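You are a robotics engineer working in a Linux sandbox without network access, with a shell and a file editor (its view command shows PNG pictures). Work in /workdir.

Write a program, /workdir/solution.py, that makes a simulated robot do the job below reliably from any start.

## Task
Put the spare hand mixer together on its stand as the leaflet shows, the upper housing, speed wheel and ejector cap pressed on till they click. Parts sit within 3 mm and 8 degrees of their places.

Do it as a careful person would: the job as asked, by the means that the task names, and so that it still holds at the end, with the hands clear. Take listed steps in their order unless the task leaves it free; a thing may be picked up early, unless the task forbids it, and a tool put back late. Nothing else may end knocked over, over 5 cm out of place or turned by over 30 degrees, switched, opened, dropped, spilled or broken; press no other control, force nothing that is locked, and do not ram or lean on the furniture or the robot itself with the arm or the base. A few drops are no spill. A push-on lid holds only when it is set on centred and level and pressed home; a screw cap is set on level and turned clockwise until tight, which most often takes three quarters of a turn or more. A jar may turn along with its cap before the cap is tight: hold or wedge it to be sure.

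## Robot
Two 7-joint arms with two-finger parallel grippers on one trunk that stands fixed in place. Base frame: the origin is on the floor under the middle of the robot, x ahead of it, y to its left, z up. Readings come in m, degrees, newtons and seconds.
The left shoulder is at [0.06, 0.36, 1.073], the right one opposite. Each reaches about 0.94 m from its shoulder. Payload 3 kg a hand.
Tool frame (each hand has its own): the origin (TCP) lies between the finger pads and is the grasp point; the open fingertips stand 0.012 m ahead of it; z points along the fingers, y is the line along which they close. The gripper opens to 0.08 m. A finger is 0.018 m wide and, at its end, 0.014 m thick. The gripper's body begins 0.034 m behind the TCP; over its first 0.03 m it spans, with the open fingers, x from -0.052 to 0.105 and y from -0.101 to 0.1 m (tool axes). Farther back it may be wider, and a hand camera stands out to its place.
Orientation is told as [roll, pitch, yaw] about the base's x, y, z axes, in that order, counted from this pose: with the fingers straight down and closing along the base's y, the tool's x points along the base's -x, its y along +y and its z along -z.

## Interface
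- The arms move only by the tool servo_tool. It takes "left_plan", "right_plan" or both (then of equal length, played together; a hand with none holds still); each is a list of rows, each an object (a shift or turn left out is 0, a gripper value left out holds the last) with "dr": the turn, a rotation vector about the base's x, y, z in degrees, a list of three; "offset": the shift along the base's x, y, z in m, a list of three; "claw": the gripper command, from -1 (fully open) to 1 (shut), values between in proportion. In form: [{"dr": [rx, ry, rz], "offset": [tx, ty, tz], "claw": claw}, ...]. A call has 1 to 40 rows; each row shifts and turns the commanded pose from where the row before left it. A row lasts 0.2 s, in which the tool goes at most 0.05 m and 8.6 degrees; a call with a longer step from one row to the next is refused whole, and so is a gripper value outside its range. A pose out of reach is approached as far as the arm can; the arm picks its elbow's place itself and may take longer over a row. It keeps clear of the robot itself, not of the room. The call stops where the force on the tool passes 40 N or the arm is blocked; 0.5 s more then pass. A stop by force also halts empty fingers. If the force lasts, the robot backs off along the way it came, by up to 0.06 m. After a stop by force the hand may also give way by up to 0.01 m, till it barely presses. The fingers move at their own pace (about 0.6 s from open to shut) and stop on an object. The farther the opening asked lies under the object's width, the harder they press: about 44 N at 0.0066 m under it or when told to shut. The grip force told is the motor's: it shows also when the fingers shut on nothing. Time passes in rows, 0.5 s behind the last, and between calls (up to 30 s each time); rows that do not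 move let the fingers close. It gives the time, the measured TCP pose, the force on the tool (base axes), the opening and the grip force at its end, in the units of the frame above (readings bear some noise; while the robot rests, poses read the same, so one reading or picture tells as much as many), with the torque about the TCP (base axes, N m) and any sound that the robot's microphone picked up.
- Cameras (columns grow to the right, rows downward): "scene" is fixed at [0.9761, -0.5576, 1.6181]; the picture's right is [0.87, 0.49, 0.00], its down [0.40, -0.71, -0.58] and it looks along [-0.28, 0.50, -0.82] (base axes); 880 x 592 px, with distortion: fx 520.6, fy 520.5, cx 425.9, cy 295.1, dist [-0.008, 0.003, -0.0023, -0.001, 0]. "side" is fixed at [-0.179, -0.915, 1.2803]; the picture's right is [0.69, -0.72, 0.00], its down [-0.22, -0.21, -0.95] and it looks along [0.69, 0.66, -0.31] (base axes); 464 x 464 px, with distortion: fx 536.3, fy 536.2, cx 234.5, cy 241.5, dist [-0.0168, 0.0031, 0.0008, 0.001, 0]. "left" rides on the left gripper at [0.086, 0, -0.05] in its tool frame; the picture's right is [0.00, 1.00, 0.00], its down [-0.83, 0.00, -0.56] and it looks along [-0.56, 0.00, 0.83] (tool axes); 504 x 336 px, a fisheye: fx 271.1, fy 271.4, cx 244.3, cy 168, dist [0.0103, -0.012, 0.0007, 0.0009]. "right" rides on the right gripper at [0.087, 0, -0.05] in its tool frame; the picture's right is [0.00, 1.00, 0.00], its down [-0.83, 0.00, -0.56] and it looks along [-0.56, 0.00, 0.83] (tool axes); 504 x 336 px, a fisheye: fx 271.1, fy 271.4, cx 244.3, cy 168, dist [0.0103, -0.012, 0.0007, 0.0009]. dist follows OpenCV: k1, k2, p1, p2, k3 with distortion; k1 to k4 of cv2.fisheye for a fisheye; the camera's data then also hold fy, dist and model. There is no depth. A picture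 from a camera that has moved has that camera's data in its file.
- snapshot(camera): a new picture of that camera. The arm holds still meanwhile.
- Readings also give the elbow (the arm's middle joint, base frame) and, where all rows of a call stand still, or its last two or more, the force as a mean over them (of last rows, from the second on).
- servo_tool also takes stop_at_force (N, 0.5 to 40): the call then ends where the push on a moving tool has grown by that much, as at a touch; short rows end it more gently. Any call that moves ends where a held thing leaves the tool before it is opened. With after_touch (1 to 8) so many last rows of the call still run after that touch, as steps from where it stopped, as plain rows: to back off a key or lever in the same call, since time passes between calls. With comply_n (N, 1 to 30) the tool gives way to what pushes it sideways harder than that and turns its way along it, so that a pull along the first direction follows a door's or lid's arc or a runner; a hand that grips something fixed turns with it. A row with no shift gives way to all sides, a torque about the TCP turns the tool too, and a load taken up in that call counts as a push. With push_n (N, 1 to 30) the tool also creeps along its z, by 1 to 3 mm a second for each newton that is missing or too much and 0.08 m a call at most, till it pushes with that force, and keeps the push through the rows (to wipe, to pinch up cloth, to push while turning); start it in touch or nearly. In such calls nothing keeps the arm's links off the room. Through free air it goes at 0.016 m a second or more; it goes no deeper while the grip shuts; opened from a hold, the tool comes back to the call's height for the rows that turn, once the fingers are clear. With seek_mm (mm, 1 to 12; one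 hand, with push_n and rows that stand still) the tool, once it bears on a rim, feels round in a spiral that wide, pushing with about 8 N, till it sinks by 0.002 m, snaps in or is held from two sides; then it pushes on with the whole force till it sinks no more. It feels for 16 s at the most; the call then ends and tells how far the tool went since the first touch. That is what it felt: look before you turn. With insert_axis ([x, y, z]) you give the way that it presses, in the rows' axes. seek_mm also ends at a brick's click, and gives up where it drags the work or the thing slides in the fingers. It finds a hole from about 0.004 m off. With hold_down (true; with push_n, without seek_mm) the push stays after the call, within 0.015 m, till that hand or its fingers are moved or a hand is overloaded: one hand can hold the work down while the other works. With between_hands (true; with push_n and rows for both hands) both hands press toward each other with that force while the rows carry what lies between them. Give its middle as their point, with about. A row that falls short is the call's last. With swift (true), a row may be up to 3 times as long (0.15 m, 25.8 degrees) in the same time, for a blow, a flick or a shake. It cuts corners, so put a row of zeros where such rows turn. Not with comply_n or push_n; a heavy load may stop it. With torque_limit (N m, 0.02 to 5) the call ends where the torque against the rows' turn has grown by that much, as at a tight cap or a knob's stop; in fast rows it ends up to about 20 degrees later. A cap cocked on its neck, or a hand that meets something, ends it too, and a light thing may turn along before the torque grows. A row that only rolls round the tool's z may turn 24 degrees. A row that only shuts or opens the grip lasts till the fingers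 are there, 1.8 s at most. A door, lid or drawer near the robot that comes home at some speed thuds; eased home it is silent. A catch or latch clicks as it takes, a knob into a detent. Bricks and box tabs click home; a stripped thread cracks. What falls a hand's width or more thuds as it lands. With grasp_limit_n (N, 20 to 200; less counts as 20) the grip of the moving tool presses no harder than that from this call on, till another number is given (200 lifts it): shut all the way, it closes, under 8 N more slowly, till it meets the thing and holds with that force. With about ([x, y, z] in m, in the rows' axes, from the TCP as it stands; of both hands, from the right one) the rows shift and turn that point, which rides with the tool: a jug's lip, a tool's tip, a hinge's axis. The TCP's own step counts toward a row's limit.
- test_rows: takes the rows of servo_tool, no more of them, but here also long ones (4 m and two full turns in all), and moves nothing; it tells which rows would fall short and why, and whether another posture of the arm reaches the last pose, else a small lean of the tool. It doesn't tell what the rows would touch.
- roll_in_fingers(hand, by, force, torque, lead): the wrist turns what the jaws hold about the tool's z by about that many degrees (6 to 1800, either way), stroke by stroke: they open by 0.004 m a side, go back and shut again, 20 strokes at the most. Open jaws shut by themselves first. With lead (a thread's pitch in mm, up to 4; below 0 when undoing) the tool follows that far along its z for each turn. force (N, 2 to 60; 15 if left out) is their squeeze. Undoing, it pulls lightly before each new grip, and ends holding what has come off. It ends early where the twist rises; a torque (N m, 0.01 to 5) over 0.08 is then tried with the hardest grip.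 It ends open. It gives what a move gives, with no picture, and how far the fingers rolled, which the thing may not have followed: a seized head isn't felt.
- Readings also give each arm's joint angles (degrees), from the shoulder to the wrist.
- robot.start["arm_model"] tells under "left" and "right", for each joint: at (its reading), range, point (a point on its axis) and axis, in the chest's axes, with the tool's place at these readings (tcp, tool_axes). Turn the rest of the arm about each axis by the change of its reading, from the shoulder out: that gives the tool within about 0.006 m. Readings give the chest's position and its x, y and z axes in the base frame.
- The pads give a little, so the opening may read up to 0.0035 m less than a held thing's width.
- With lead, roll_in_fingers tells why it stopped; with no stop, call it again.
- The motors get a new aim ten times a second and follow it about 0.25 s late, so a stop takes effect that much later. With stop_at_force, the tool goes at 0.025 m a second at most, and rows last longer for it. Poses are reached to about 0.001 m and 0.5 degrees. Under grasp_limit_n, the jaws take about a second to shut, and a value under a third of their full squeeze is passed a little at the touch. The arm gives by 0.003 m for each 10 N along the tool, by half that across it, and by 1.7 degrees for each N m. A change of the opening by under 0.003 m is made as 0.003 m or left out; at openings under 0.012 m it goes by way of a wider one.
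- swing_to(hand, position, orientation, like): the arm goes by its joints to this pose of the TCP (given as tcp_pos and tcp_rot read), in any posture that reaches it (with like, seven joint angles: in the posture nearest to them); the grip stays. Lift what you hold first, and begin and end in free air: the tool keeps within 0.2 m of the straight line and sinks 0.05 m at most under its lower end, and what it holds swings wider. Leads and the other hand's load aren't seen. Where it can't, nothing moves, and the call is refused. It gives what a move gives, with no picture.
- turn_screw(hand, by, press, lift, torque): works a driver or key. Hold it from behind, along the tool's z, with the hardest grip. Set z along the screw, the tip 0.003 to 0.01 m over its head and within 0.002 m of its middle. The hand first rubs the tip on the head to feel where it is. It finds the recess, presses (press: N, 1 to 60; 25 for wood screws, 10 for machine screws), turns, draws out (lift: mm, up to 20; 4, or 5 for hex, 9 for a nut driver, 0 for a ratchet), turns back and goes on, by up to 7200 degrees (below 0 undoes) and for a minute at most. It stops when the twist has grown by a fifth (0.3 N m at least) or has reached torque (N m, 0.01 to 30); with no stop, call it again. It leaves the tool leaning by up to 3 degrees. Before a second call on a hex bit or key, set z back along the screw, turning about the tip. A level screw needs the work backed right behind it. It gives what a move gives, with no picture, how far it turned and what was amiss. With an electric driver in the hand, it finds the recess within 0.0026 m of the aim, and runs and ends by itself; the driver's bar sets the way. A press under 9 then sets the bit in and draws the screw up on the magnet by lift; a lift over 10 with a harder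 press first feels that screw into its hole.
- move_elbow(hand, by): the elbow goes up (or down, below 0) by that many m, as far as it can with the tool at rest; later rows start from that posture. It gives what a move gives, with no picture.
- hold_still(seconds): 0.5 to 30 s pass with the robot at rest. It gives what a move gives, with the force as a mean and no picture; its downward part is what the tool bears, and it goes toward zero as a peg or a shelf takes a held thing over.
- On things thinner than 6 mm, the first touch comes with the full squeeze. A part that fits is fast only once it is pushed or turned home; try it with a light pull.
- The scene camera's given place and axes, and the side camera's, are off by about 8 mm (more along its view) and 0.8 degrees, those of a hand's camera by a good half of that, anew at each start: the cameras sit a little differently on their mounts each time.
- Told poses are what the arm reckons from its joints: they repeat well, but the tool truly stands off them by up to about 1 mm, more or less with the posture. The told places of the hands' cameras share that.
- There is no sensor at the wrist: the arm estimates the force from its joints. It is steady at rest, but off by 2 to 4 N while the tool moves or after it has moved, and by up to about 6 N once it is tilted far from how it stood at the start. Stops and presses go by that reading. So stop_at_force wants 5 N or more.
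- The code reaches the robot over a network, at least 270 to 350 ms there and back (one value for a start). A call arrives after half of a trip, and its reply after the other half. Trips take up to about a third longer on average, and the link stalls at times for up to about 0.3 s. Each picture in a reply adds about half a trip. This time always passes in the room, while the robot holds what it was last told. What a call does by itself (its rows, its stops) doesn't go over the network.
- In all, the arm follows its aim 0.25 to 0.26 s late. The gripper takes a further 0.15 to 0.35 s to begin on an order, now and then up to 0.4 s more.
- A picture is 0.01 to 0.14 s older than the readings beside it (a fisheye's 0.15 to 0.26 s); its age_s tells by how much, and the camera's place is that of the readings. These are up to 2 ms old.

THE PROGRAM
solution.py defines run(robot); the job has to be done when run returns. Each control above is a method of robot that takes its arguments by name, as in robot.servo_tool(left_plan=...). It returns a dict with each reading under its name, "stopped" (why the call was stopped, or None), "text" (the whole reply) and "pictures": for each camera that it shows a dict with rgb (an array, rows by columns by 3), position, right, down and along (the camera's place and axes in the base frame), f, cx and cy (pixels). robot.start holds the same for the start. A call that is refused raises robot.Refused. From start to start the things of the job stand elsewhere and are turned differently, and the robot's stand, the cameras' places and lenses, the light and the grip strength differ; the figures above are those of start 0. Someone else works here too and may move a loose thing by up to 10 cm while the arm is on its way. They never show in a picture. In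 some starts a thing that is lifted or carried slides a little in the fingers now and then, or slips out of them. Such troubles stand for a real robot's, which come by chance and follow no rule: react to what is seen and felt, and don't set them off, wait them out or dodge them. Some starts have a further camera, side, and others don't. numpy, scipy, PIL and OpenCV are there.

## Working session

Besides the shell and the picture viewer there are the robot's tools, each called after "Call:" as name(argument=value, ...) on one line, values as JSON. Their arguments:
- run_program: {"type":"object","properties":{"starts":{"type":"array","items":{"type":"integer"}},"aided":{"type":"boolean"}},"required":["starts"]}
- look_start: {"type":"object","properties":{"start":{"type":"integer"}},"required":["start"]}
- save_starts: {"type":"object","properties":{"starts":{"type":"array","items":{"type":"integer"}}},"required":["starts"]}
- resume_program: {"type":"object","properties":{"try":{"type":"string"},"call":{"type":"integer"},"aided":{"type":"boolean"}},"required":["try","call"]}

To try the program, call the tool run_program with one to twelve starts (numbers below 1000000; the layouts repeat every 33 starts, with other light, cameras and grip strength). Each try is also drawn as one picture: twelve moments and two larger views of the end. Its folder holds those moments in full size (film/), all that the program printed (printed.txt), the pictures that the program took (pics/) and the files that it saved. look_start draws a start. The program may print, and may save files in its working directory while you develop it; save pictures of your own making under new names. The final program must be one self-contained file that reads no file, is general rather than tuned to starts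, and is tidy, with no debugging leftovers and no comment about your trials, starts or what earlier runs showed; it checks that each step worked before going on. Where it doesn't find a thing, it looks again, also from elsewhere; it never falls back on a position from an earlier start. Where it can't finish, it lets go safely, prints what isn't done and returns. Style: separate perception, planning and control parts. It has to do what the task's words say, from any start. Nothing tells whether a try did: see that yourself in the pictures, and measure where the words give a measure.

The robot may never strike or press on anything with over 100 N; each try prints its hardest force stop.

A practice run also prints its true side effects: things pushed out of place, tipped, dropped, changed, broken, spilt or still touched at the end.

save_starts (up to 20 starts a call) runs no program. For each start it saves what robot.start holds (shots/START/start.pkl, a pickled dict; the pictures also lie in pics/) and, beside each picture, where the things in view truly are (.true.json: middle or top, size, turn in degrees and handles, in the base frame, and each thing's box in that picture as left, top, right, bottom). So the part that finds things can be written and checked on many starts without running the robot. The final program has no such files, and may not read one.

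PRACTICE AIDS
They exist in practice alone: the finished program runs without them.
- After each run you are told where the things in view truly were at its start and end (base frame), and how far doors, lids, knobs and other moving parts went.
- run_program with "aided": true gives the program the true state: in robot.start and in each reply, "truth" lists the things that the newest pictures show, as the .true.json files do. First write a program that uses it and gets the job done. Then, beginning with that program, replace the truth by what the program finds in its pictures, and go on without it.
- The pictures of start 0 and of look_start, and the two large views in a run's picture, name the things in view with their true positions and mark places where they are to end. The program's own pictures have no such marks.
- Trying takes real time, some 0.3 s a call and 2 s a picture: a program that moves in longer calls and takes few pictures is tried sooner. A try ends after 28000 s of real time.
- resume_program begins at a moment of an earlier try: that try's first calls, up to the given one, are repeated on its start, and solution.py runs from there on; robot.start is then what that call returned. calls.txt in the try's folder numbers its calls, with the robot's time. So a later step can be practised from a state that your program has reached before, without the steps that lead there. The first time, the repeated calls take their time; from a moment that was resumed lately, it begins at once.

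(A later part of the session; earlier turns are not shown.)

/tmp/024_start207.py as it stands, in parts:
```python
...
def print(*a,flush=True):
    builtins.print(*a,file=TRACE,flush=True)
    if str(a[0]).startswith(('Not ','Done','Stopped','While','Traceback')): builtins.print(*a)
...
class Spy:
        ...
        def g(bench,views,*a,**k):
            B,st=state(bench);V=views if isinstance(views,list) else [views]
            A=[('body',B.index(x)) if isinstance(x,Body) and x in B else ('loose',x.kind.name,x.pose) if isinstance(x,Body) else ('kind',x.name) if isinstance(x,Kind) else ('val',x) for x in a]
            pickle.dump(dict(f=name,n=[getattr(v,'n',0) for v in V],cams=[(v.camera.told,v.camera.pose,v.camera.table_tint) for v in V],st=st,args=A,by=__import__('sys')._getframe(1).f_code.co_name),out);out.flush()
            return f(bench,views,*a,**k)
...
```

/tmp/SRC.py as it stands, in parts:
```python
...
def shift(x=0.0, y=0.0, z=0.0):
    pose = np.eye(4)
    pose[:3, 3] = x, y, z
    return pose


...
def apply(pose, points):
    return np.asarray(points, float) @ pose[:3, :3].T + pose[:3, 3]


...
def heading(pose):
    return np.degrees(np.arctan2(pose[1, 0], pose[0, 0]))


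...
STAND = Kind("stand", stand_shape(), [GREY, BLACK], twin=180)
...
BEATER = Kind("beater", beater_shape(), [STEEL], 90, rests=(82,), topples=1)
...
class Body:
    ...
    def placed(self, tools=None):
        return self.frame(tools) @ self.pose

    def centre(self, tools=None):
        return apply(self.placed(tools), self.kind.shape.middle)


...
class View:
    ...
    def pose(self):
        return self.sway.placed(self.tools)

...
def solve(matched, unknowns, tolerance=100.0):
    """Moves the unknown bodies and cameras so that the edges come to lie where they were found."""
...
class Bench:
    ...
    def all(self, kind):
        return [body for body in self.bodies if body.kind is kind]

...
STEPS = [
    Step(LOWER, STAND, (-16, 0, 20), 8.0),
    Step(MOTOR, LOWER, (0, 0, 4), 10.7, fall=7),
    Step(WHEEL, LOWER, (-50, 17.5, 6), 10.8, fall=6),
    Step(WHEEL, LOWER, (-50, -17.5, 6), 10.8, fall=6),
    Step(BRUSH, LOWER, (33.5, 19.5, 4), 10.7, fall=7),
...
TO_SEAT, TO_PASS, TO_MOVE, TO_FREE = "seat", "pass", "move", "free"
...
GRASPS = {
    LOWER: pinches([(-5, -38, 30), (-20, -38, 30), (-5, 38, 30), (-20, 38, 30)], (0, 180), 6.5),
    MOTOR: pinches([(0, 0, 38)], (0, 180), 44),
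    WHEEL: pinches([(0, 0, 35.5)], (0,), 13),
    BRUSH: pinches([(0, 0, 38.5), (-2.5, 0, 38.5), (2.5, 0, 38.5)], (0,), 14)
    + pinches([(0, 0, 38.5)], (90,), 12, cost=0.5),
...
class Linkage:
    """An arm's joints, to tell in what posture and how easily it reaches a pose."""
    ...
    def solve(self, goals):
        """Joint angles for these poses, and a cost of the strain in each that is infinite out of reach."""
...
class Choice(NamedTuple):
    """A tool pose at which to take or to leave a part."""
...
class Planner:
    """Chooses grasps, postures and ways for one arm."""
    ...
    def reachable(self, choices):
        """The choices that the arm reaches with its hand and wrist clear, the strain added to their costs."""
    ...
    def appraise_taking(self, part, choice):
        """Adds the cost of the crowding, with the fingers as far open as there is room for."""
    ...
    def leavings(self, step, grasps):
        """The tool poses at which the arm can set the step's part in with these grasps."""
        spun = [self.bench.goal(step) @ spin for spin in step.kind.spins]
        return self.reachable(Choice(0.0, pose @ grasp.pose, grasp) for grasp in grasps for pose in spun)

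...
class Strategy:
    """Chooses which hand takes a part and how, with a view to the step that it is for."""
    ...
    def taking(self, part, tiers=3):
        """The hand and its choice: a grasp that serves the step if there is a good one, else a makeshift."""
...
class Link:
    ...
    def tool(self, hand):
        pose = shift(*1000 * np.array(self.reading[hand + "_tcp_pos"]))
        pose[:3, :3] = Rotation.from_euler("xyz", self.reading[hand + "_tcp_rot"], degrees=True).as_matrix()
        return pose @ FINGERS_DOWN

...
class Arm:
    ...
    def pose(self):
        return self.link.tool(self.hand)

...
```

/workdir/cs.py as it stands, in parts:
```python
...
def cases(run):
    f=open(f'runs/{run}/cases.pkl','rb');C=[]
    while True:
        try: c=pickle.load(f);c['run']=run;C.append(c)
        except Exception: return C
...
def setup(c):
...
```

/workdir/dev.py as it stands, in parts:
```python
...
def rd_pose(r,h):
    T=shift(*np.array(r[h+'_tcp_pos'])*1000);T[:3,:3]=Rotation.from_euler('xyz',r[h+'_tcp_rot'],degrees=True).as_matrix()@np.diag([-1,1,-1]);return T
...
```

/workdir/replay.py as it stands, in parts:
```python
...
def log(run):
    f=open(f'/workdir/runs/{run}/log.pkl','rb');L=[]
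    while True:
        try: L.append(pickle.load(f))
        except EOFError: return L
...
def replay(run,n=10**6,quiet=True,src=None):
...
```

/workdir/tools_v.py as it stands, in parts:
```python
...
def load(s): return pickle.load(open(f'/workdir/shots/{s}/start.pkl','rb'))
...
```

```bash
cd /workdir; grep -v "^ *\[[0-9]*\] *\(down\|at part\|  confirm\|parent\|mount\)" runs/024_start200/trace.txt | sed -n '3,95p' | cut -c1-190
```

```text
[11] == beater 30.60
[13] plan left 0.62 (45, 0.128, 'pass', 15.0) [ 0.7  0.1 -0.7] [[  0.7   0.   -0.7]
 [  0.    0.  112. ]]
[16] pre [0.7] err[ 1.9 -0.4 -0.1] yaw0 lean0/2 [ 1.9  0.6  0.   0.2 -0.2  0.1]
[21] gripped 44.00 45 [ 0.4  0.   0.6 -0.   0.4 -0. ]
    TEST DROP beater call 0 row 1 of 4
    [22] STOP (test) the held thing left the tool
Setback: the beater has slipped out.
[23] == beater 88.50
[30] traces [872.1 295.8] [[720.1 146.8 755. ]
 [870.1 293.8 821. ]
 [915.1 197.8 752. ]
 [795.1 122.8 752. ]]
[36] retrieve [720.1 146.8 755. ] [(0.37, 83), (0.24, 92), (0.23, 87), (0.23, 86), (0.23, 88)] None
[43] retrieve [870.1 293.8 821. ] [(0.64, 2), (0.64, 2), (0.36, 6), (0.34, 158), (0.28, 15)] err[-0.  -0.9  1. ] yaw0 lean2/2
[46] plan left 0.54 (45, 0.128, 'pass', 15.0) [ 0.6  0.1 -0.8] [[  0.7   0.   -0.7]
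 [  0.    0.  112. ]]
[49] pre [0.73] err[-0.4 -0.9  1.1] yaw-0 lean2/2 [ 0.4  0.3  0.   0.2 -0.6 -0.1]
[53] gripped 44.00 45 [ 0.2 -0.  -0.1 -0.  -0.1  0. ]
[54]   taken 0.72 [ 0.5  0.   0.1 -0.4  0.3 -0. ] err[-0.7  0.2  1.1] yaw0 lean1/2
[57]   in hand 0.66 [ 0.1  0.1  0.1 -0.1  0.2 -0.1] err[-0.2  0.6  1.2] yaw-0 lean1/1
[62]   taker sees [0.46] [-1.  -1.7 -2.1  0.8  0.   0.1] err[-1.2 -2.1 -0.9] yaw-0 lean1/1
[65] gripped 4.70 6 [ 0.2 -0.   0.1 -0.   0.  -0. ]
[71]   in hand 0.47 [ 2.1  0.1  1.5  0.1 -0.7  0.4] err[ 0.3 -0.4  0.7] yaw0 lean1/0
Setback: the beater does not go home.
[126] == beater 361.00
[126] put down 34.77 0.00 [644.4 -89.2 746.4] 82.00 [-0. -0. -1.]
[129]   in hand 0.47 [ 0.1  0.2  0.4  0.1  0.1 -0.1] err[ 0.2 -0.1  0.6] yaw-24 lean82/82
[130]   touched -0.67
[139] retrieve [ 620.  -154.   756.3] [(0.51, 82), (0.42, 81), (0.34, 97), (0.34, 82), (0.3, 83)] err[-0.1 -0.8 -0.3] yaw-16 lean82/82
[141] plan left 7.18 (33, 6.8, 'pass', 15.0) [-0.1 -0.1 -1. ] [[  0.7   0.7  -0. ]
 [ -9.2  -9.2 108. ]]
[145] pre [0.53] err[-1.3  0.2 -0.1] yaw-16 lean82/82 [-1.4  1.1 -0.  -0.1 -0.   0.2]
[149] gripped 31.50 33 [ 0.1  0.   0.3  0.  -0.1 -0. ]
[150]   taken 0.50 [ 1.  -0.8 -1.1 -0.7 -0.8  0.2] err[ 1.1  0.9 -0.8] yaw1 lean83/82
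[154]   in hand 0.53 [ 0.7  0.1  0.3 -0.2 -0.8 -0.1] err[-0.7  1.1 -1.1] yaw1 lean1/1
[157]   taker sees [0.45] [ 1.3 -1.8 -1.   0.1 -0.5  0.5] err[ 0.1 -0.9 -2.1] yaw2 lean1/1
[160] gripped 4.70 6 [ 0.2 -0.  -0.4 -0.  -0.2  0. ]
    [165] right hand out of reach, approached as far as the arm can: row 12 (row 12: the arm is stretched; short by 0.007 m and 7.0 degrees)
    [166] right hand out of reach, approached as far as the arm can: row 1 (row 1: the arm is stretched; short by 0.007 m and 7.0 degrees)
    [167] right hand out of reach, approached as far as the arm can: row 6 (row 6: the arm is stretched; short by 0.003 m and 3.0 degrees)
    [168] right hand out of reach, approached as far as the arm can: row 1 (row 1: the arm is stretched; short by 0.003 m and 4.0 degrees)
Setback: the right hand did not get to where it was sent.
[168] == beater 495.50
[168] put down 34.51 0.00 [632.2 -85.9 746.4] 82.00 [-0.  -0.1 -1. ]
[170]   in hand 0.35 [ 1.8 -0.1 -3.4 -0.  -0.8  0.1] err[-0.4  0.6 -1.3] yaw-7 lean82/83
[171]   touched 0.88
[180] retrieve [ 620.5 -156.3  754. ] [(0.39, 80), (0.33, 83), (0.26, 94), (0.26, 97), (0.26, 82)] None
[186] traces [ 620.5 -156.3] [[ 623.  -167.3  755. ]
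 [ 743.    27.7  842. ]
 [ 671.  -293.3  755. ]
 [ 803.   -71.3  848. ]]
[190] retrieve [743.   27.7 842. ] [(0.32, 83), (0.28, 147), (0.25, 146), (0.24, 83), (0.21, 27)] None
[196] retrieve [ 671.  -293.3  755. ] [(0.61, 80), (0.36, 99), (0.31, 107), (0.27, 75), (0.26, 111)] err[ 0.8 -3.7  1. ] yaw2 lean80/82
[198] plan left 7.66 (33, 6.8, 'pass', 15.0) [ 0.  -0.2 -1. ] [[  0.7   0.7  -0. ]
 [ -9.2  -9.2 108. ]]
[202] pre [0.5] err[ 0.8  0.6 -0.2] yaw1 lean81/82 [ 0.1  4.5 -0.   1.   0.  -0.1]
[205] gripped 31.50 33 [ 0.7 -0.   0.4  0.   0.2  0. ]
[206]   taken 0.38 [-2.6  0.6 -1.   1.4  2.8 -0.5] err[ 0.4 -3.  -2.9] yaw3 lean78/82
[210]   in hand 0.64 [-1.7 -0.6 -1.   0.3  0.1  0. ] err[ 4.2 -2.6  1.6] yaw-0 lean0/4
[213]   taker sees [0.45] [-2.2 -1.5 -0.2 -0.1  0.8  1.5] err[ 2.9 -5.   1.3] yaw1 lean1/4
[217] gripped 4.50 6 [ 0.2  0.   0.  -0.   0.1 -0. ]
    [222] right hand out of reach, approached as far as the arm can: row 12 (row 12: the arm is stretched; short by 0.003 m and 3.0 degrees)
    [223] right hand out of reach, approached as far as the arm can: row 1 (row 1: the arm is stretched; short by 0.004 m and 4.0 degrees)
    [224] right hand out of reach, approached as far as the arm can: row 6 (row 6: the arm is stretched; short by 0.003 m and 3.0 degrees)
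    [225] right hand out of reach, approached as far as the arm can: row 1 (row 1: the arm is stretched; short by 0.003 m and 4.0 degrees)
Setback: the right hand did not get to where it was sent.
[225] == beater 698.30
[225] put down 34.51 0.00 [632.2 -85.9 746.4] 82.00 [-0.  -0.1 -1. ]
[227]   in hand 0.38 [ 1.3 -0.3 -2.7 -0.1 -0.4 -0.4] err[-0.2 -1.2  2.6] yaw-3 lean81/79
[230]   touched 3.25
[239] retrieve [ 618.8 -155.7  757.1] [(0.57, 81), (0.45, 81), (0.41, 99), (0.4, 97), (0.36, 101)] err[ 0.4 -1.1 -0.3] yaw1 lean82/82
[241] plan left 7.35 (33, 6.8, 'pass', 15.0) [-0.  -0.1 -1. ] [[  0.7   0.7  -0. ]
 [ -9.2  -9.2 108. ]]
[245] pre [0.54] err[-0.4  0.3  0.2] yaw1 lean82/82 [-1.   1.3 -0.  -0.3  0.2  0.1]
[248] gripped 31.50 33 [ 0.2 -0.  -0.4  0.   0.1  0. ]
[249]   taken 0.46 [-1.3 -0.2 -0.9  0.1  0.9 -0.1] err[ 0.  -1.4 -1.3] yaw2 lean81/82
[253]   in hand 0.51 [-0.9 -0.6 -0.4  0.2 -1.9  0.5] err[ 1.1 -0.3 -0. ] yaw1 lean2/2
[256]   taker sees [0.5] [-0.7 -1.  -0.8  0.5  0.1  0.4] err[ 0.5 -2.  -0.9] yaw2 lean2/2
[260] gripped 4.50 6 [ 0.9  0.  -0.3 -0.  -0.   0. ]
    [265] right hand out of reach, approached as far as the arm can: row 12 (row 12: the arm is stretched; short by 0.004 m and 3.0 degrees)
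    [266] right hand out of reach, approached as far as the arm can: row 1 (row 1: the arm is stretched; short by 0.004 m and 4.0 degrees)
    [267] right hand out of reach, approached as far as the arm can: row 8 (row 8: the arm is stretched; short by 0.004 m and 4.0 degrees)
    [268] right hand out of reach, approached as far as the arm can: row 1 (row 1: the arm is stretched; short by 0.003 m and 3.0 degrees)
Setback: the right hand did not get to where it was sent.
[268] == beater 832.50
[268] put down 34.50 0.00 [632.2 -85.9 746.4] 82.00 [-0.  -0.1 -1. ]
[270]   in hand 0.45 [ 1.1 -0.2 -2.1 -0.3  0.1  0. ] err[-0.5  0.3  0.3] yaw2 lean82/82
[271]   touched 1.31
[280] retrieve [ 620.8 -156.4  755.6] [(0.55, 81), (0.47, 79), (0.4, 80), (0.38, 80), (0.38, 83)] err[ 0.4 -1.1 -0.3] yaw-0 lean82/82
[282] plan left 7.72 (33, 6.8, 'pass', 15.0) [-0.  -0.1 -1. ] [[  0.7   0.7  -0. ]
 [ -9.2  -9.2 108. ]]
[286] pre [0.45] err[ 1.1 -2.6  0.4] yaw0 lean81/82 [ 0.9 -1.6  0.  -0.6  0.2 -0.2]
```

```bash
cd /workdir; sed -n '/^\[71\]/,/^\[126\]/p' runs/024_start200/trace.txt | cut -c1-150 | head -18; for d in runs/025*; do sed -n '/== beater/,$p' $d/trace.txt | grep " down \[" | awk '{printf "%s ", $0 ~ /down/ ? gensub(/.*down \[[^]]*\] ([-0-9.]*) .*/,"\\1",1) : ""} END{print ""}' 2>/dev/null || true; done; python - <<'E'
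from dev import *
import replay
for run,ns in (('024_start200',(68,69,70,72,163,164,165,166,167,168)),):
    L=replay.log(run)
    for n in ns:
        name,k,r=L[n]
        if 'right_tcp_pos' in r: P=rd_pose(r,'right');print(n,P[:3,3],P[:3,2],np.array(r['right_joint angles']),r['right_elbow'])
    print(np.array(L[0][2]['arm_model']['right']['range']).T)
E
```

```text
[71]   in hand 0.47 [ 2.1  0.1  1.5  0.1 -0.7  0.4] err[ 0.3 -0.4  0.7] yaw0 lean1/0
[75] down [0. 0.] 23.63 [-0.1  1.  23.6 -0.2 -0.3 -0.2] [-0.1, 0.5, 0.7]
[78] down [ 0. -1.] 14.93 [-0.5 -0.1 14.9  0.3  0.1 -0. ] [-1.0, 2.0, 1.6]
[82] down [ 0.5 -1.5] 23.91 [-0.2 -0.4 23.9  0.3 -0.1  0.3] [-2.8, 1.7, 2.4]
[85] down [-1.5  0. ] 12.43 [-1.2  0.7 12.4 -0.3 -0.1 -0. ] [-0.9, -0.3, 1.5]
[88] down [-1.5 -1. ] 11.62 [-1.5 -0.3 11.6 -0.7 -0.5  0. ] [-0.4, 2.4, 2.2]
[93] down [-2.5  1. ] 10.63 [-1.7  0.8 10.6 -0.9  0.3 -0.2] [-0.2, -0.3, 1.8]
[98] down [-3.  0.] 9.12 [-2.5  0.7  9.1 -1.3 -0.6 -0.3] [0.5, 1.5, 3.5]
[102] down [-3. -1.] 9.92 [-2.5 -0.5  9.9 -0.9 -0.7  0.2] [1.2, 1.4, 1.8]
[106] down [-4.  -0.5] 9.52 [-3.2 -0.4  9.5 -1.1 -0.6  0.2] [1.8, 1.8, 1.7]
[109] down [-4.  1.] 8.12 [-2.8  0.5  8.1 -1.3 -0.5 -0.3] [0.4, -0.9, 3.1]
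[114] down [-4.5 -1.5] 12.52 [-3.6 -1.3 12.5  0.1 -0.4 -0.1] [0.4, -0.2, 1.5]
[118] down [-3.5  2. ] 24.51 [-3.7  1.1 24.5 -0.2 -0.1 -0. ] [-0.5, -1.7, 1.5]
[121] down [-1.5  2. ] 24.13 [-1.5  1.5 24.1 -0.1 -0.1 -0. ] [-1.2, -2.2, 1.2]
[124] down [-2. -2.] 12.82 [-1.9 -0.6 12.8  0.1  0.3  0. ] [-0.1, 1.5, 2.8]
Setback: the beater does not go home.
[126] == beater 361.00
0.94 0.51 
0.85 0.88 
-0.44 0.85 


0.45 22.99 23.88 24.39 0.69 
0.98 -1.89 
0.69 1.32 

0.59 0.25 

0.12 1.60 
68 [688.2  32.  966.5] [ 0.28  0.96 -0.07] [ 11.4  35.6  12.7 103.1 113.7  57.5  33.5] [0.301, -0.2931, 1.2832]
69 [ 767.4 -278.8  879.5] [ 0.34  0.93 -0.09] [-7.5 48.9 -1.2 93.1 96.8 79.4 38.1] [0.35, -0.4, 1.2179]
70 [ 791.  -213.1  858.5] [ 0.34  0.94 -0.09] [-3.6 54.3  1.9 86.5 99.7 73.9 38.4] [0.364, -0.376, 1.191]
72 [ 790.3 -215.6  858.7] [ 0.34  0.93 -0.1 ] [-3.4 53.8  1.6 86.9 99.3 73.4 38.7] [0.363, -0.3761, 1.1931]
163 [692.6  34.9 967. ] [-0.42  0.91 -0.07] [12.3 57.3  5.3 66.4 77.6 93.3 56. ] [0.3621, -0.2861, 1.175]
164 [692.5  35.  967. ] [-0.42  0.91 -0.07] [12.3 57.3  5.3 66.4 77.6 93.3 56. ] [0.3621, -0.2861, 1.175]
165 [704.9   3.3 952.1] [-0.59  0.67 -0.46] [ 13.7  77.4   4.5  22.8  52.8 107.6  55.7] [0.3762, -0.2769, 1.062]
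166 [705.    3.5 952.2] [-0.59  0.67 -0.46] [ 13.7  76.    4.3  25.2  52.7 107.   54.9] [0.376, -0.277, 1.0701]
167 [704.9  -1.3 949.7] [-0.59  0.64 -0.5 ] [ 13.   76.2   8.3  24.1  46.3 106.9  53.9] [0.375, -0.275, 1.0689]
168 [704.7  -1.9 949.8] [-0.59  0.64 -0.5 ] [ 12.9  76.2   8.2  24.1  46.3 107.   53.8] [0.3749, -0.2762, 1.069]
[[-164.  -99. -164.    6. -164.  -33. -209.]
 [ 164.   99.  164.  174.  164.  179.  119.]]
```

```bash
cd /workdir; export OMP_NUM_THREADS=1; cat > v7.py <<'E'
from cs import *
run='024_start200';L=replay.log(run);c=[c for c in cases(run) if c['n']==[157]][0]
bench,V,A=setup(c);start=L[0][2]
chest=shift(*1000*np.array(start['chest position']));chest[:3,:3]=np.transpose(start['chest axes'])
P=Planner(bench,Linkage(start['arm_model']['right'],chest))
print('stand',bench.all(STAND)[0].pose[:3,3],heading(bench.all(STAND)[0].pose))
for step in STEPS[-2:]:
  for ch in P.leavings(step,[g for g in GRASPS[BEATER] if g.use==TO_SEAT][:10]):
    J,s=P.linkage.solve([ch.tool,shift(z=55)@ch.tool@shift(z=-70)])
    print(ch.tool[:3,3].round(),'head %.0f'%np.degrees(np.arctan2(ch.tool[1,2],ch.tool[0,2])),'%.1f'%ch.cost,J[0].round(),J[1].round(),s.round(1))
E
python v7.py
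```

```text
stand [ 764.48 -106.71  739.87] -90.35390051393036
[ 792. -209.  810.] head 90 3.0 [-24.  83.  38.  57.  50.  77.  53.] [-29.  76.  35.  61.  53.  83.  55.] [3.  0.9]
[ 792. -209.  810.] head 90 1.5 [-24.  80.  37.  60.  49.  74.  53.] [-29.  72.  33.  64.  51.  80.  55.] [1.5 0.4]
[ 792. -209.  810.] head 80 0.5 [-31.  79.  44.  72.  54.  62.  46.] [-37.  69.  40.  79.  58.  69.  47.] [0.5 0. ]
[ 792. -209.  810.] head 80 0.1 [-31.  76.  43.  74.  53.  59.  48.] [-36.  65.  39.  82.  57.  66.  49.] [0.1 0. ]
[ 792. -209.  810.] head 70 1.0 [-39.  82.  54.  82.  54.  46.  40.] [-45.  67.  48.  92.  63.  54.  39.] [1. 0.]
[ 792. -209.  810.] head 70 0.4 [-39.  79.  53.  84.  53.  43.  43.] [-44.  63.  47.  94.  63.  51.  42.] [0.4 0. ]
[ 792. -209.  810.] head -70 7.3 [ 44.  87. -36.  47. -49.  84. -56.] [ 49.  81. -33.  49. -50.  90. -59.] [7.3 4.7]
[ 792. -209.  810.] head -70 4.2 [ 44.  83. -35.  52. -47.  80. -56.] [ 49.  76. -32.  54. -49.  87. -58.] [4.2 2.5]
[ 736. -209.  810.] head 90 0.0 [-31.  73.  38.  79.  54.  72.  44.] [-35.  65.  34.  81.  56.  80.  46.] [0. 0.]
[ 736. -209.  810.] head 90 0.0 [-30.  70.  37.  81.  53.  69.  45.] [-34.  61.  33.  84.  55.  77.  47.] [0. 0.]
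[ 736. -209.  810.] head 80 0.0 [-38.  73.  45.  89.  58.  59.  38.] [-42.  61.  39.  95.  62.  68.  40.] [0. 0.]
[ 736. -209.  810.] head 80 0.0 [-37.  70.  44.  91.  57.  55.  40.] [-41.  57.  39.  97.  62.  65.  41.] [0. 0.]
[ 736. -209.  810.] head 100 0.5 [-25.  77.  33.  65.  50.  86.  49.] [-28.  73.  30.  63.  51.  93.  53.] [0.5 0.5]
[ 736. -209.  810.] head -80 3.5 [ 46.  82. -31.  54. -47.  94. -53.] [ 49.  82. -29.  45. -48. 103. -59.] [3.5 inf]
[ 736. -209.  810.] head 100 0.1 [-24.  74.  32.  68.  48.  82.  49.] [-28.  69.  29.  66.  49.  90.  53.] [0.1 0.2]
[ 736. -209.  810.] head -80 1.7 [ 46.  78. -29.  58. -46.  91. -52.] [ 49.  76. -28.  51. -46.  99. -57.] [1.7 3.4]
[ 736. -209.  810.] head 70 0.3 [-47.  78.  56.  97.  58.  43.  33.] [-50.  61.  48. 105.  69.  55.  32.] [0.3 0. ]
[ 736. -209.  810.] head 70 0.0 [-46.  75.  55.  98.  58.  39.  35.] [-49.  57.  47. 107.  69.  52.  34.] [0. 0.]
[ 736. -209.  810.] head -70 0.0 [ 53.  75. -34.  71. -51.  80. -47.] [ 57.  69. -31.  71. -52.  88. -50.] [0. 0.]
[ 736. -209.  810.] head 110 5.3 [-18.  83.  28.  49.  44.  97.  54.] [-20.  87.  33.  36.  40. 108.  63.] [5.3 inf]
[ 736. -209.  810.] head -70 0.0 [ 52.  72. -33.  74. -50.  77. -47.] [ 56.  65. -30.  74. -51.  85. -50.] [0. 0.]
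```

```bash
cd /workdir; grep -v "^ *\[[0-9]*\] *\(down\|at part\|  confirm\|parent\|mount\)\|^ \[" runs/024_start201/trace.txt | sed -n '3,60p' | cut -c1-170
```

```text
[11] == beater 31.00
[13] plan left 0.02 (45, 0.0, 'pass', 15.0) [ 0.2 -0.7 -0.6] [[  0.8   0.   -0.6]
[16] pre [0.52] err[ 1.1 -0.6 -0.2] yaw3 lean2/2 [-5.8 -2.7  0.  -0.8  1.  -1.4]
[20] gripped 44.10 45 [ 0.7  0.  -0.2  0.   0.   0. ]
    TEST DROP beater call 1 row 6 of 21
    [22] STOP (test) the held thing left the tool
    [22] heard: thud
Setback: the beater has slipped out.
[23] == beater 94.60
[30] traces [811.3 233. ] [[893.3 186.  758. ]
[34] retrieve [893.3 186.  758. ] [(0.53, 87), (0.51, 87), (0.5, 86), (0.5, 81), (0.49, 87)] err[ 0.9 -0.2  1.6] yaw-8 lean87/85
[37] plan left 0.13 (45, 0.128, 'pass', 15.0) [ 0.7  0.1 -0.7] [[  0.7   0.   -0.7]
[40] pre [0.47] err[-0.1  0.1 -0.1] yaw-6 lean0/3 [ 0.2 -0.8  0.   0.9 -0.1 -5.5]
[43] gripped 43.90 45 [ 0.5 -0.   0.6 -0.   0.4  0. ]
[46]   in hand 0.58 [-0.3 -0.1  0.8 -0.8 -0.7  0.7] err[-0.4 -0.5 -0.3] yaw-9 lean1/2
[49]   taker sees [0.46] [ 1.1  0.6  0.6  0.3 -0.3  0.7] err[ 0.4 -0.3  0.3] yaw-8 lean2/2
[52] gripped 4.60 6 [-0.1  0.  -0.1  0.   0.2  0. ]
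    [56] right hand out of reach, approached as far as the arm can: row 11 (row 11: the arm is stretched; short by 0.003 m and 3.0 degrees)
    [57] right hand out of reach, approached as far as the arm can: row 1 (row 1: the arm is stretched; short by 0.007 m and 7.0 degrees)
    [58] right hand out of reach, approached as far as the arm can: row 6 (row 6: the arm is stretched; short by 0.005 m and 3.0 degrees)
Setback: the right hand did not get to where it was sent.
[59] == beater 229.70
[59] put down 36.11 0.00 [ 711.5 -480.8  755.8] 87.00 [ 0.  0. -1.]
[61]   in hand 0.28 [-0.3  1.2  0.1  0.1 -0.6  0.1] err[-0.1 -0.3  1. ] yaw9 lean87/86
[62]   touched -3.22
[71] traces [ 647.2 -505.1] [[ 644. -512.  752.]
[77] retrieve [ 644. -512.  752.] [(0.54, 83), (0.38, 83), (0.34, 97), (0.19, 88)] err[ 0.6 -0.5 -0.5] yaw15 lean82/82
[79] plan right 45.67 (33, 0.16, 'move', 15.0) [ 0.  0. -1.] [[ -0.7  -0.7  -0.2]
[81] pre [0.46] err[ 1.2 -1.  -0.1] yaw15 lean82/82 [ 1.  -1.2 -0.  -0.5  0.2 -0.6]
[84] gripped 31.50 33 [-0.2  0.   0.1  0.   0.2 -0. ]
[85]   taken 0.36 [ 0.  -0.7  0.  -0.9  0.4  0.2] err[-0.2  0.   0.2] yaw14 lean82/82
[86] == beater 329.70
[86] put down 44.59 0.00 [ 693.9 -454.7  742.8] 82.00 [ 0.  0. -1.]
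[88]   in hand 0.55 [0.1 0.3 0.  0.2 0.4 0.5] err[-0.3  0.7  1. ] yaw15 lean82/82
[89]   touched 0.65
[98] retrieve [ 644.7 -505.3  753.4] [(0.52, 83), (0.5, 82), (0.42, 82), (0.37, 81), (0.32, 97)] err[ 1.  -0.2 -0.5] yaw16 lean82/82
[100] plan right 45.67 (33, 0.16, 'move', 15.0) [ 0.  0. -1.] [[ -0.7  -0.7  -0.2]
[102] pre [0.49] err[ 0.5 -0.   0.2] yaw17 lean81/82 [-1.3  0.7  0.  -0.6  0.2  0.8]
[105] gripped 31.50 33 [-0.6  0.   0.7 -0.   0.1  0. ]
[106]   taken 0.37 [ 0.2  0.8 -0.3  1.5 -0.4  0. ] err[ 0.3 -1.3 -0.3] yaw17 lean81/82
[107] == beater 419.10
[107] put down 44.69 0.00 [ 695.9 -456.7  742.8] 82.00 [ 0.  0. -1.]
[109]   in hand 0.56 [ 0.2 -0.9  0.7 -0.4  0.9  0.3] err[ 0.2 -0.9  1.2] yaw15 lean83/83
[110]   touched -0.13
[119] retrieve [ 644.9 -504.2  753.7] [(0.52, 84), (0.52, 84), (0.45, 82), (0.37, 83), (0.36, 81)] err[ 0.1 -0.5 -0.5] yaw-0 lean82/82
[121] plan right 45.67 (33, 0.16, 'move', 15.0) [ 0.  0. -1.] [[ -0.7  -0.7  -0.2]
[123] pre [0.48] err[ 0.2 -0.5  0.1] yaw-0 lean82/82 [-0.2  0.2  0.  -0.5  0.1  0.4]
[126] gripped 31.50 33 [-0.1 -0.  -0.2  0.  -0.1  0. ]
[127]   taken 0.37 [ 0.5  0.9 -0.1  1.8  0.1 -0.2] err[ 0.6 -1.6  0.1] yaw16 lean82/82
[128] == beater 501.60
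[128] put down 44.72 0.00 [ 696.1 -456.9  742.8] 82.00 [ 0.  0. -1.]
[130]   in hand 0.56 [ 0.1 -1.   0.2 -0.5  0.4  0.2] err[ 0.4 -1.2  1. ] yaw15 lean83/82
[131]   touched 0.56
[140] retrieve [ 644.9 -504.1  753.7] [(0.53, 83), (0.52, 83), (0.38, 83), (0.35, 97), (0.27, 80)] err[ 0.7 -0.9 -0.5] yaw15 lean82/82
[142] plan right 45.67 (33, 0.16, 'move', 15.0) [ 0.  0. -1.] [[ -0.7  -0.7  -0.2]
[144] pre [0.49] err[ 0.6 -0.7 -0.2] yaw16 lean82/82 [-0.6  0.6 -0.  -0.3  0.1  0.5]
[149] gripped 31.70 33 [ 0.4  0.  -0.2  0.   0.1 -0. ]
[150]   taken 0.39 [-1.5 -0.5  0.5 -0.4  0.7  0.1] err[0.7 0.7 0.6] yaw14 lean82/83
```

```bash
cd /workdir; for r in 025_start334 025_start347; do grep -B3 -A1 "put down" runs/$r/trace.txt | grep "plan\|==\|put down" | cut -c1-150; grep "'move'\|'free'" runs/$r/trace.txt | cut -c1-150; done; cat runs/025*/trace.txt | awk '/ == /{k=$3$4} / plan /{if($4>12)printf "%s:%s:%.0f ",k,$3,$4}'; cat chain.py | head -40
```

```text
[136] == brush holder 311.50
[136] put down 9.55 0.00 [ 645. -330.  740.] 0.00 [-0.   0.1 -1. ]
[129] plan right 25.32 (12, 0.16, 'move', 15.0) [ 0.1 -0.  -1. ] [[ 0.   0.1 -1. ]
[239] == upper housing 623.60
[239] put down 5.90 0.00 [ 670. -530.  740.] 0.00 [-0.1 -0.1 -1. ]
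[232] plan right 37.80 (np.float64(28.154843886040787), np.float64(10.456381081055625), 'free', 15.0) [ 0.2 -0.  -1. ] [[ -0.    0.2  -1. ]
wormwheel:left:36 brushholder:right:25 ejectorspring:left:58 ejectorspring:left:37 ejectorspring:left:57 ejectorspring:right:62 ejectorspring:left:50 ejectorspring:right:35 ejectorspring:right:33 ejectorspring:right:58 ejectorspring:left:37 ejectorspring:left:37 ejectorspring:left:36 ejectorspring:left:60 ejectorspring:right:61 ejectorspring:right:61 ejectorspring:right:58 ejectorspring:right:58 ejectorspring:right:58 ejectorspring:right:37 ejectorspring:left:36 upperhousing:right:38 """offline: plan the regrasp chain for a fallen part. usage: chain.py STEPIDX,.. N [v]"""
from dev import *
RUNS='021_start2 022_start105 022_start112 022_start123 021_start5 022_start107 022_start122 022_start102'.split()
def setup(run,idx):
    job=state_job(run+'_12');B=job.bench
    for s in STEPS[:idx]:
        p=B.loose(s.kind)[0];p.pose=B.goal(s);job.note_seated(s,p)
    return job
def lies(kind):
    W=kind.ways_to_lie()
    if kind.flips and kind is not WHEEL: W.append(kind.laid(turn(y=180)))
    if kind is UPPER: W+=[kind.laid(turn(x=a)) for a in (100,-100)]
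    return W
def chain(job,step,part,log):
    B=job.bench
    for r in range(6):
        t=time.time();S=job.strategy(step);h,c=S.taking(part)
        if c.cost==np.inf: log.append('NOGRASP %.0fs'%(time.time()-t));return None
        log.append(f'{h[0]}:{c.grasp.use}{c.cost:.0f} t{angle_between(c.tool[:3,2],-UP)*np.sign(-c.tool[2,0]):.0f}')
        if c.grasp.use in(TO_SEAT,TO_PASS): return r
        arm=job.arms[h];part.pose,part.carrier=inverse(c.tool)@part.pose,h
        near=c.tool[:3,3] if part.kind is not BEATER else B.all(STAND)[0].centre()
        d=arm.planner.put_down(part,c.grasp,near,S.outlook)
        if d.cost==np.inf: log.append('NOROOM');return None
        P=d.tool@part.pose;part.carrier=None;k=part.kind
        rest=min(k.rests+(180,),key=lambda x:abs(x-lean(P)))
        log.append(f'>lean{lean(P):.0f} f{d.fall:.1f} {time.time()-t:.0f}s')
        Q=turn(*unit(np.cross(UP,P[:3,2]))*(rest-lean(P)))@P;Q[:3,3]=P[:3,3];part.pose=k.laid(Q,B.level)
    return None
if __name__=='__main__':
  rng=np.random.default_rng(int(sys.argv[3]) if len(sys.argv)>3 else 0)
  for idx in map(int,sys.argv[1].split(',')):
    step=STEPS[idx];k=step.kind
    for w,rest in enumerate(lies(k)):
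        if lean(rest)<1: continue
        for n in range(int(sys.argv[2])):
            job=setup(RUNS[rng.integers(8)],idx);B=job.bench;part=B.loose(k)[0];c0=part.centre();B.bodies.remove(part);T=KDTree(B.cloud()[:,:2])
            for _ in range(500):
                c=c0[:2]+((B.goal(step)[:2,3] if k is not BEATER else [690,40])-c0[:2])*rng.random()*(1.3 if k is BEATER else .7)+rng.normal(size=2)*50
                P=shift(*c,740)@turn(z=rng.random()*360)@rest;pts=apply(P,k.shape.cloud)
```

```bash
cd /workdir; export OMP_NUM_THREADS=1; cat > v7.py <<'E'
from cs import *
def planners(run,bench):
    start=pickle.load(open(f'runs/{run}/log.pkl','rb'))[2]
    chest=shift(*1000*np.array(start['chest position']));chest[:3,:3]=np.transpose(start['chest axes'])
    return {h:Planner(bench,Linkage(start['arm_model'][h],chest)) for h in('left','right')}
if __name__=='__main__':
  for run,n0,idx in (('025_start334',129,5),('025_start347',232,9)):
    c=[c for c in cases(run) if c['f']=='refind' and c['n'][0]>n0][0]
    bench,V,A=setup(c);PP=planners(run,bench);S=Strategy(bench,PP,STEPS[idx]);part=A[0];print(part.kind.name,part.centre(),heading(part.pose))
    print([(b.kind.name,round(KDTree(apply(b.placed(),b.kind.shape.cloud)).query(apply(part.pose,part.kind.shape.cloud))[0].min())) for b in bench.bodies if np.linalg.norm(b.centre()-part.centre())<170])
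    h,ch=S.taking(part,1);print(h,ch.cost)
    if ch.cost<np.inf: print(PP[h].linkage.solve([ch.tool]),S.sequels[h](ch.grasp),ch.grasp[1:])
    else:
        P=PP['right'];R=P.reachable([Choice(g.cost,part.pose@s@g.pose,g) for g in GRASPS[part.kind] for s in part.kind.spins]);print(len(R),[(round(c.cost),round(S.sequels['right'](c.grasp),0),round(P.appraise_taking(part,c).cost,0)) for c in sorted(R,key=lambda c:c.cost)[:12]])
E
python v7.py
```

```text
brush holder [ 732.49 -356.15  758.  ] 77.3281624172239
[('upper housing', 27), ('speed switch', 93), ('brush holder', 0), ('ejector cap', 35)]
left inf
57 [(0, np.float64(4.0), inf), (0, np.float64(4.0), inf), (0, np.float64(5.0), inf), (0, np.float64(4.0), inf), (0, np.float64(5.0), inf), (0, np.float64(6.0), inf), (0, np.float64(4.0), inf), (0, np.float64(6.0), inf), (0, np.float64(5.0), inf), (0, np.float64(5.0), inf), (0, np.float64(5.0), inf), (0, inf, np.float64(3.0))]
upper housing [ 869.11 -377.32  791.39] -90.38451057960044
[('upper housing', 0), ('ejector cap', 28)]
left inf
0 []
```

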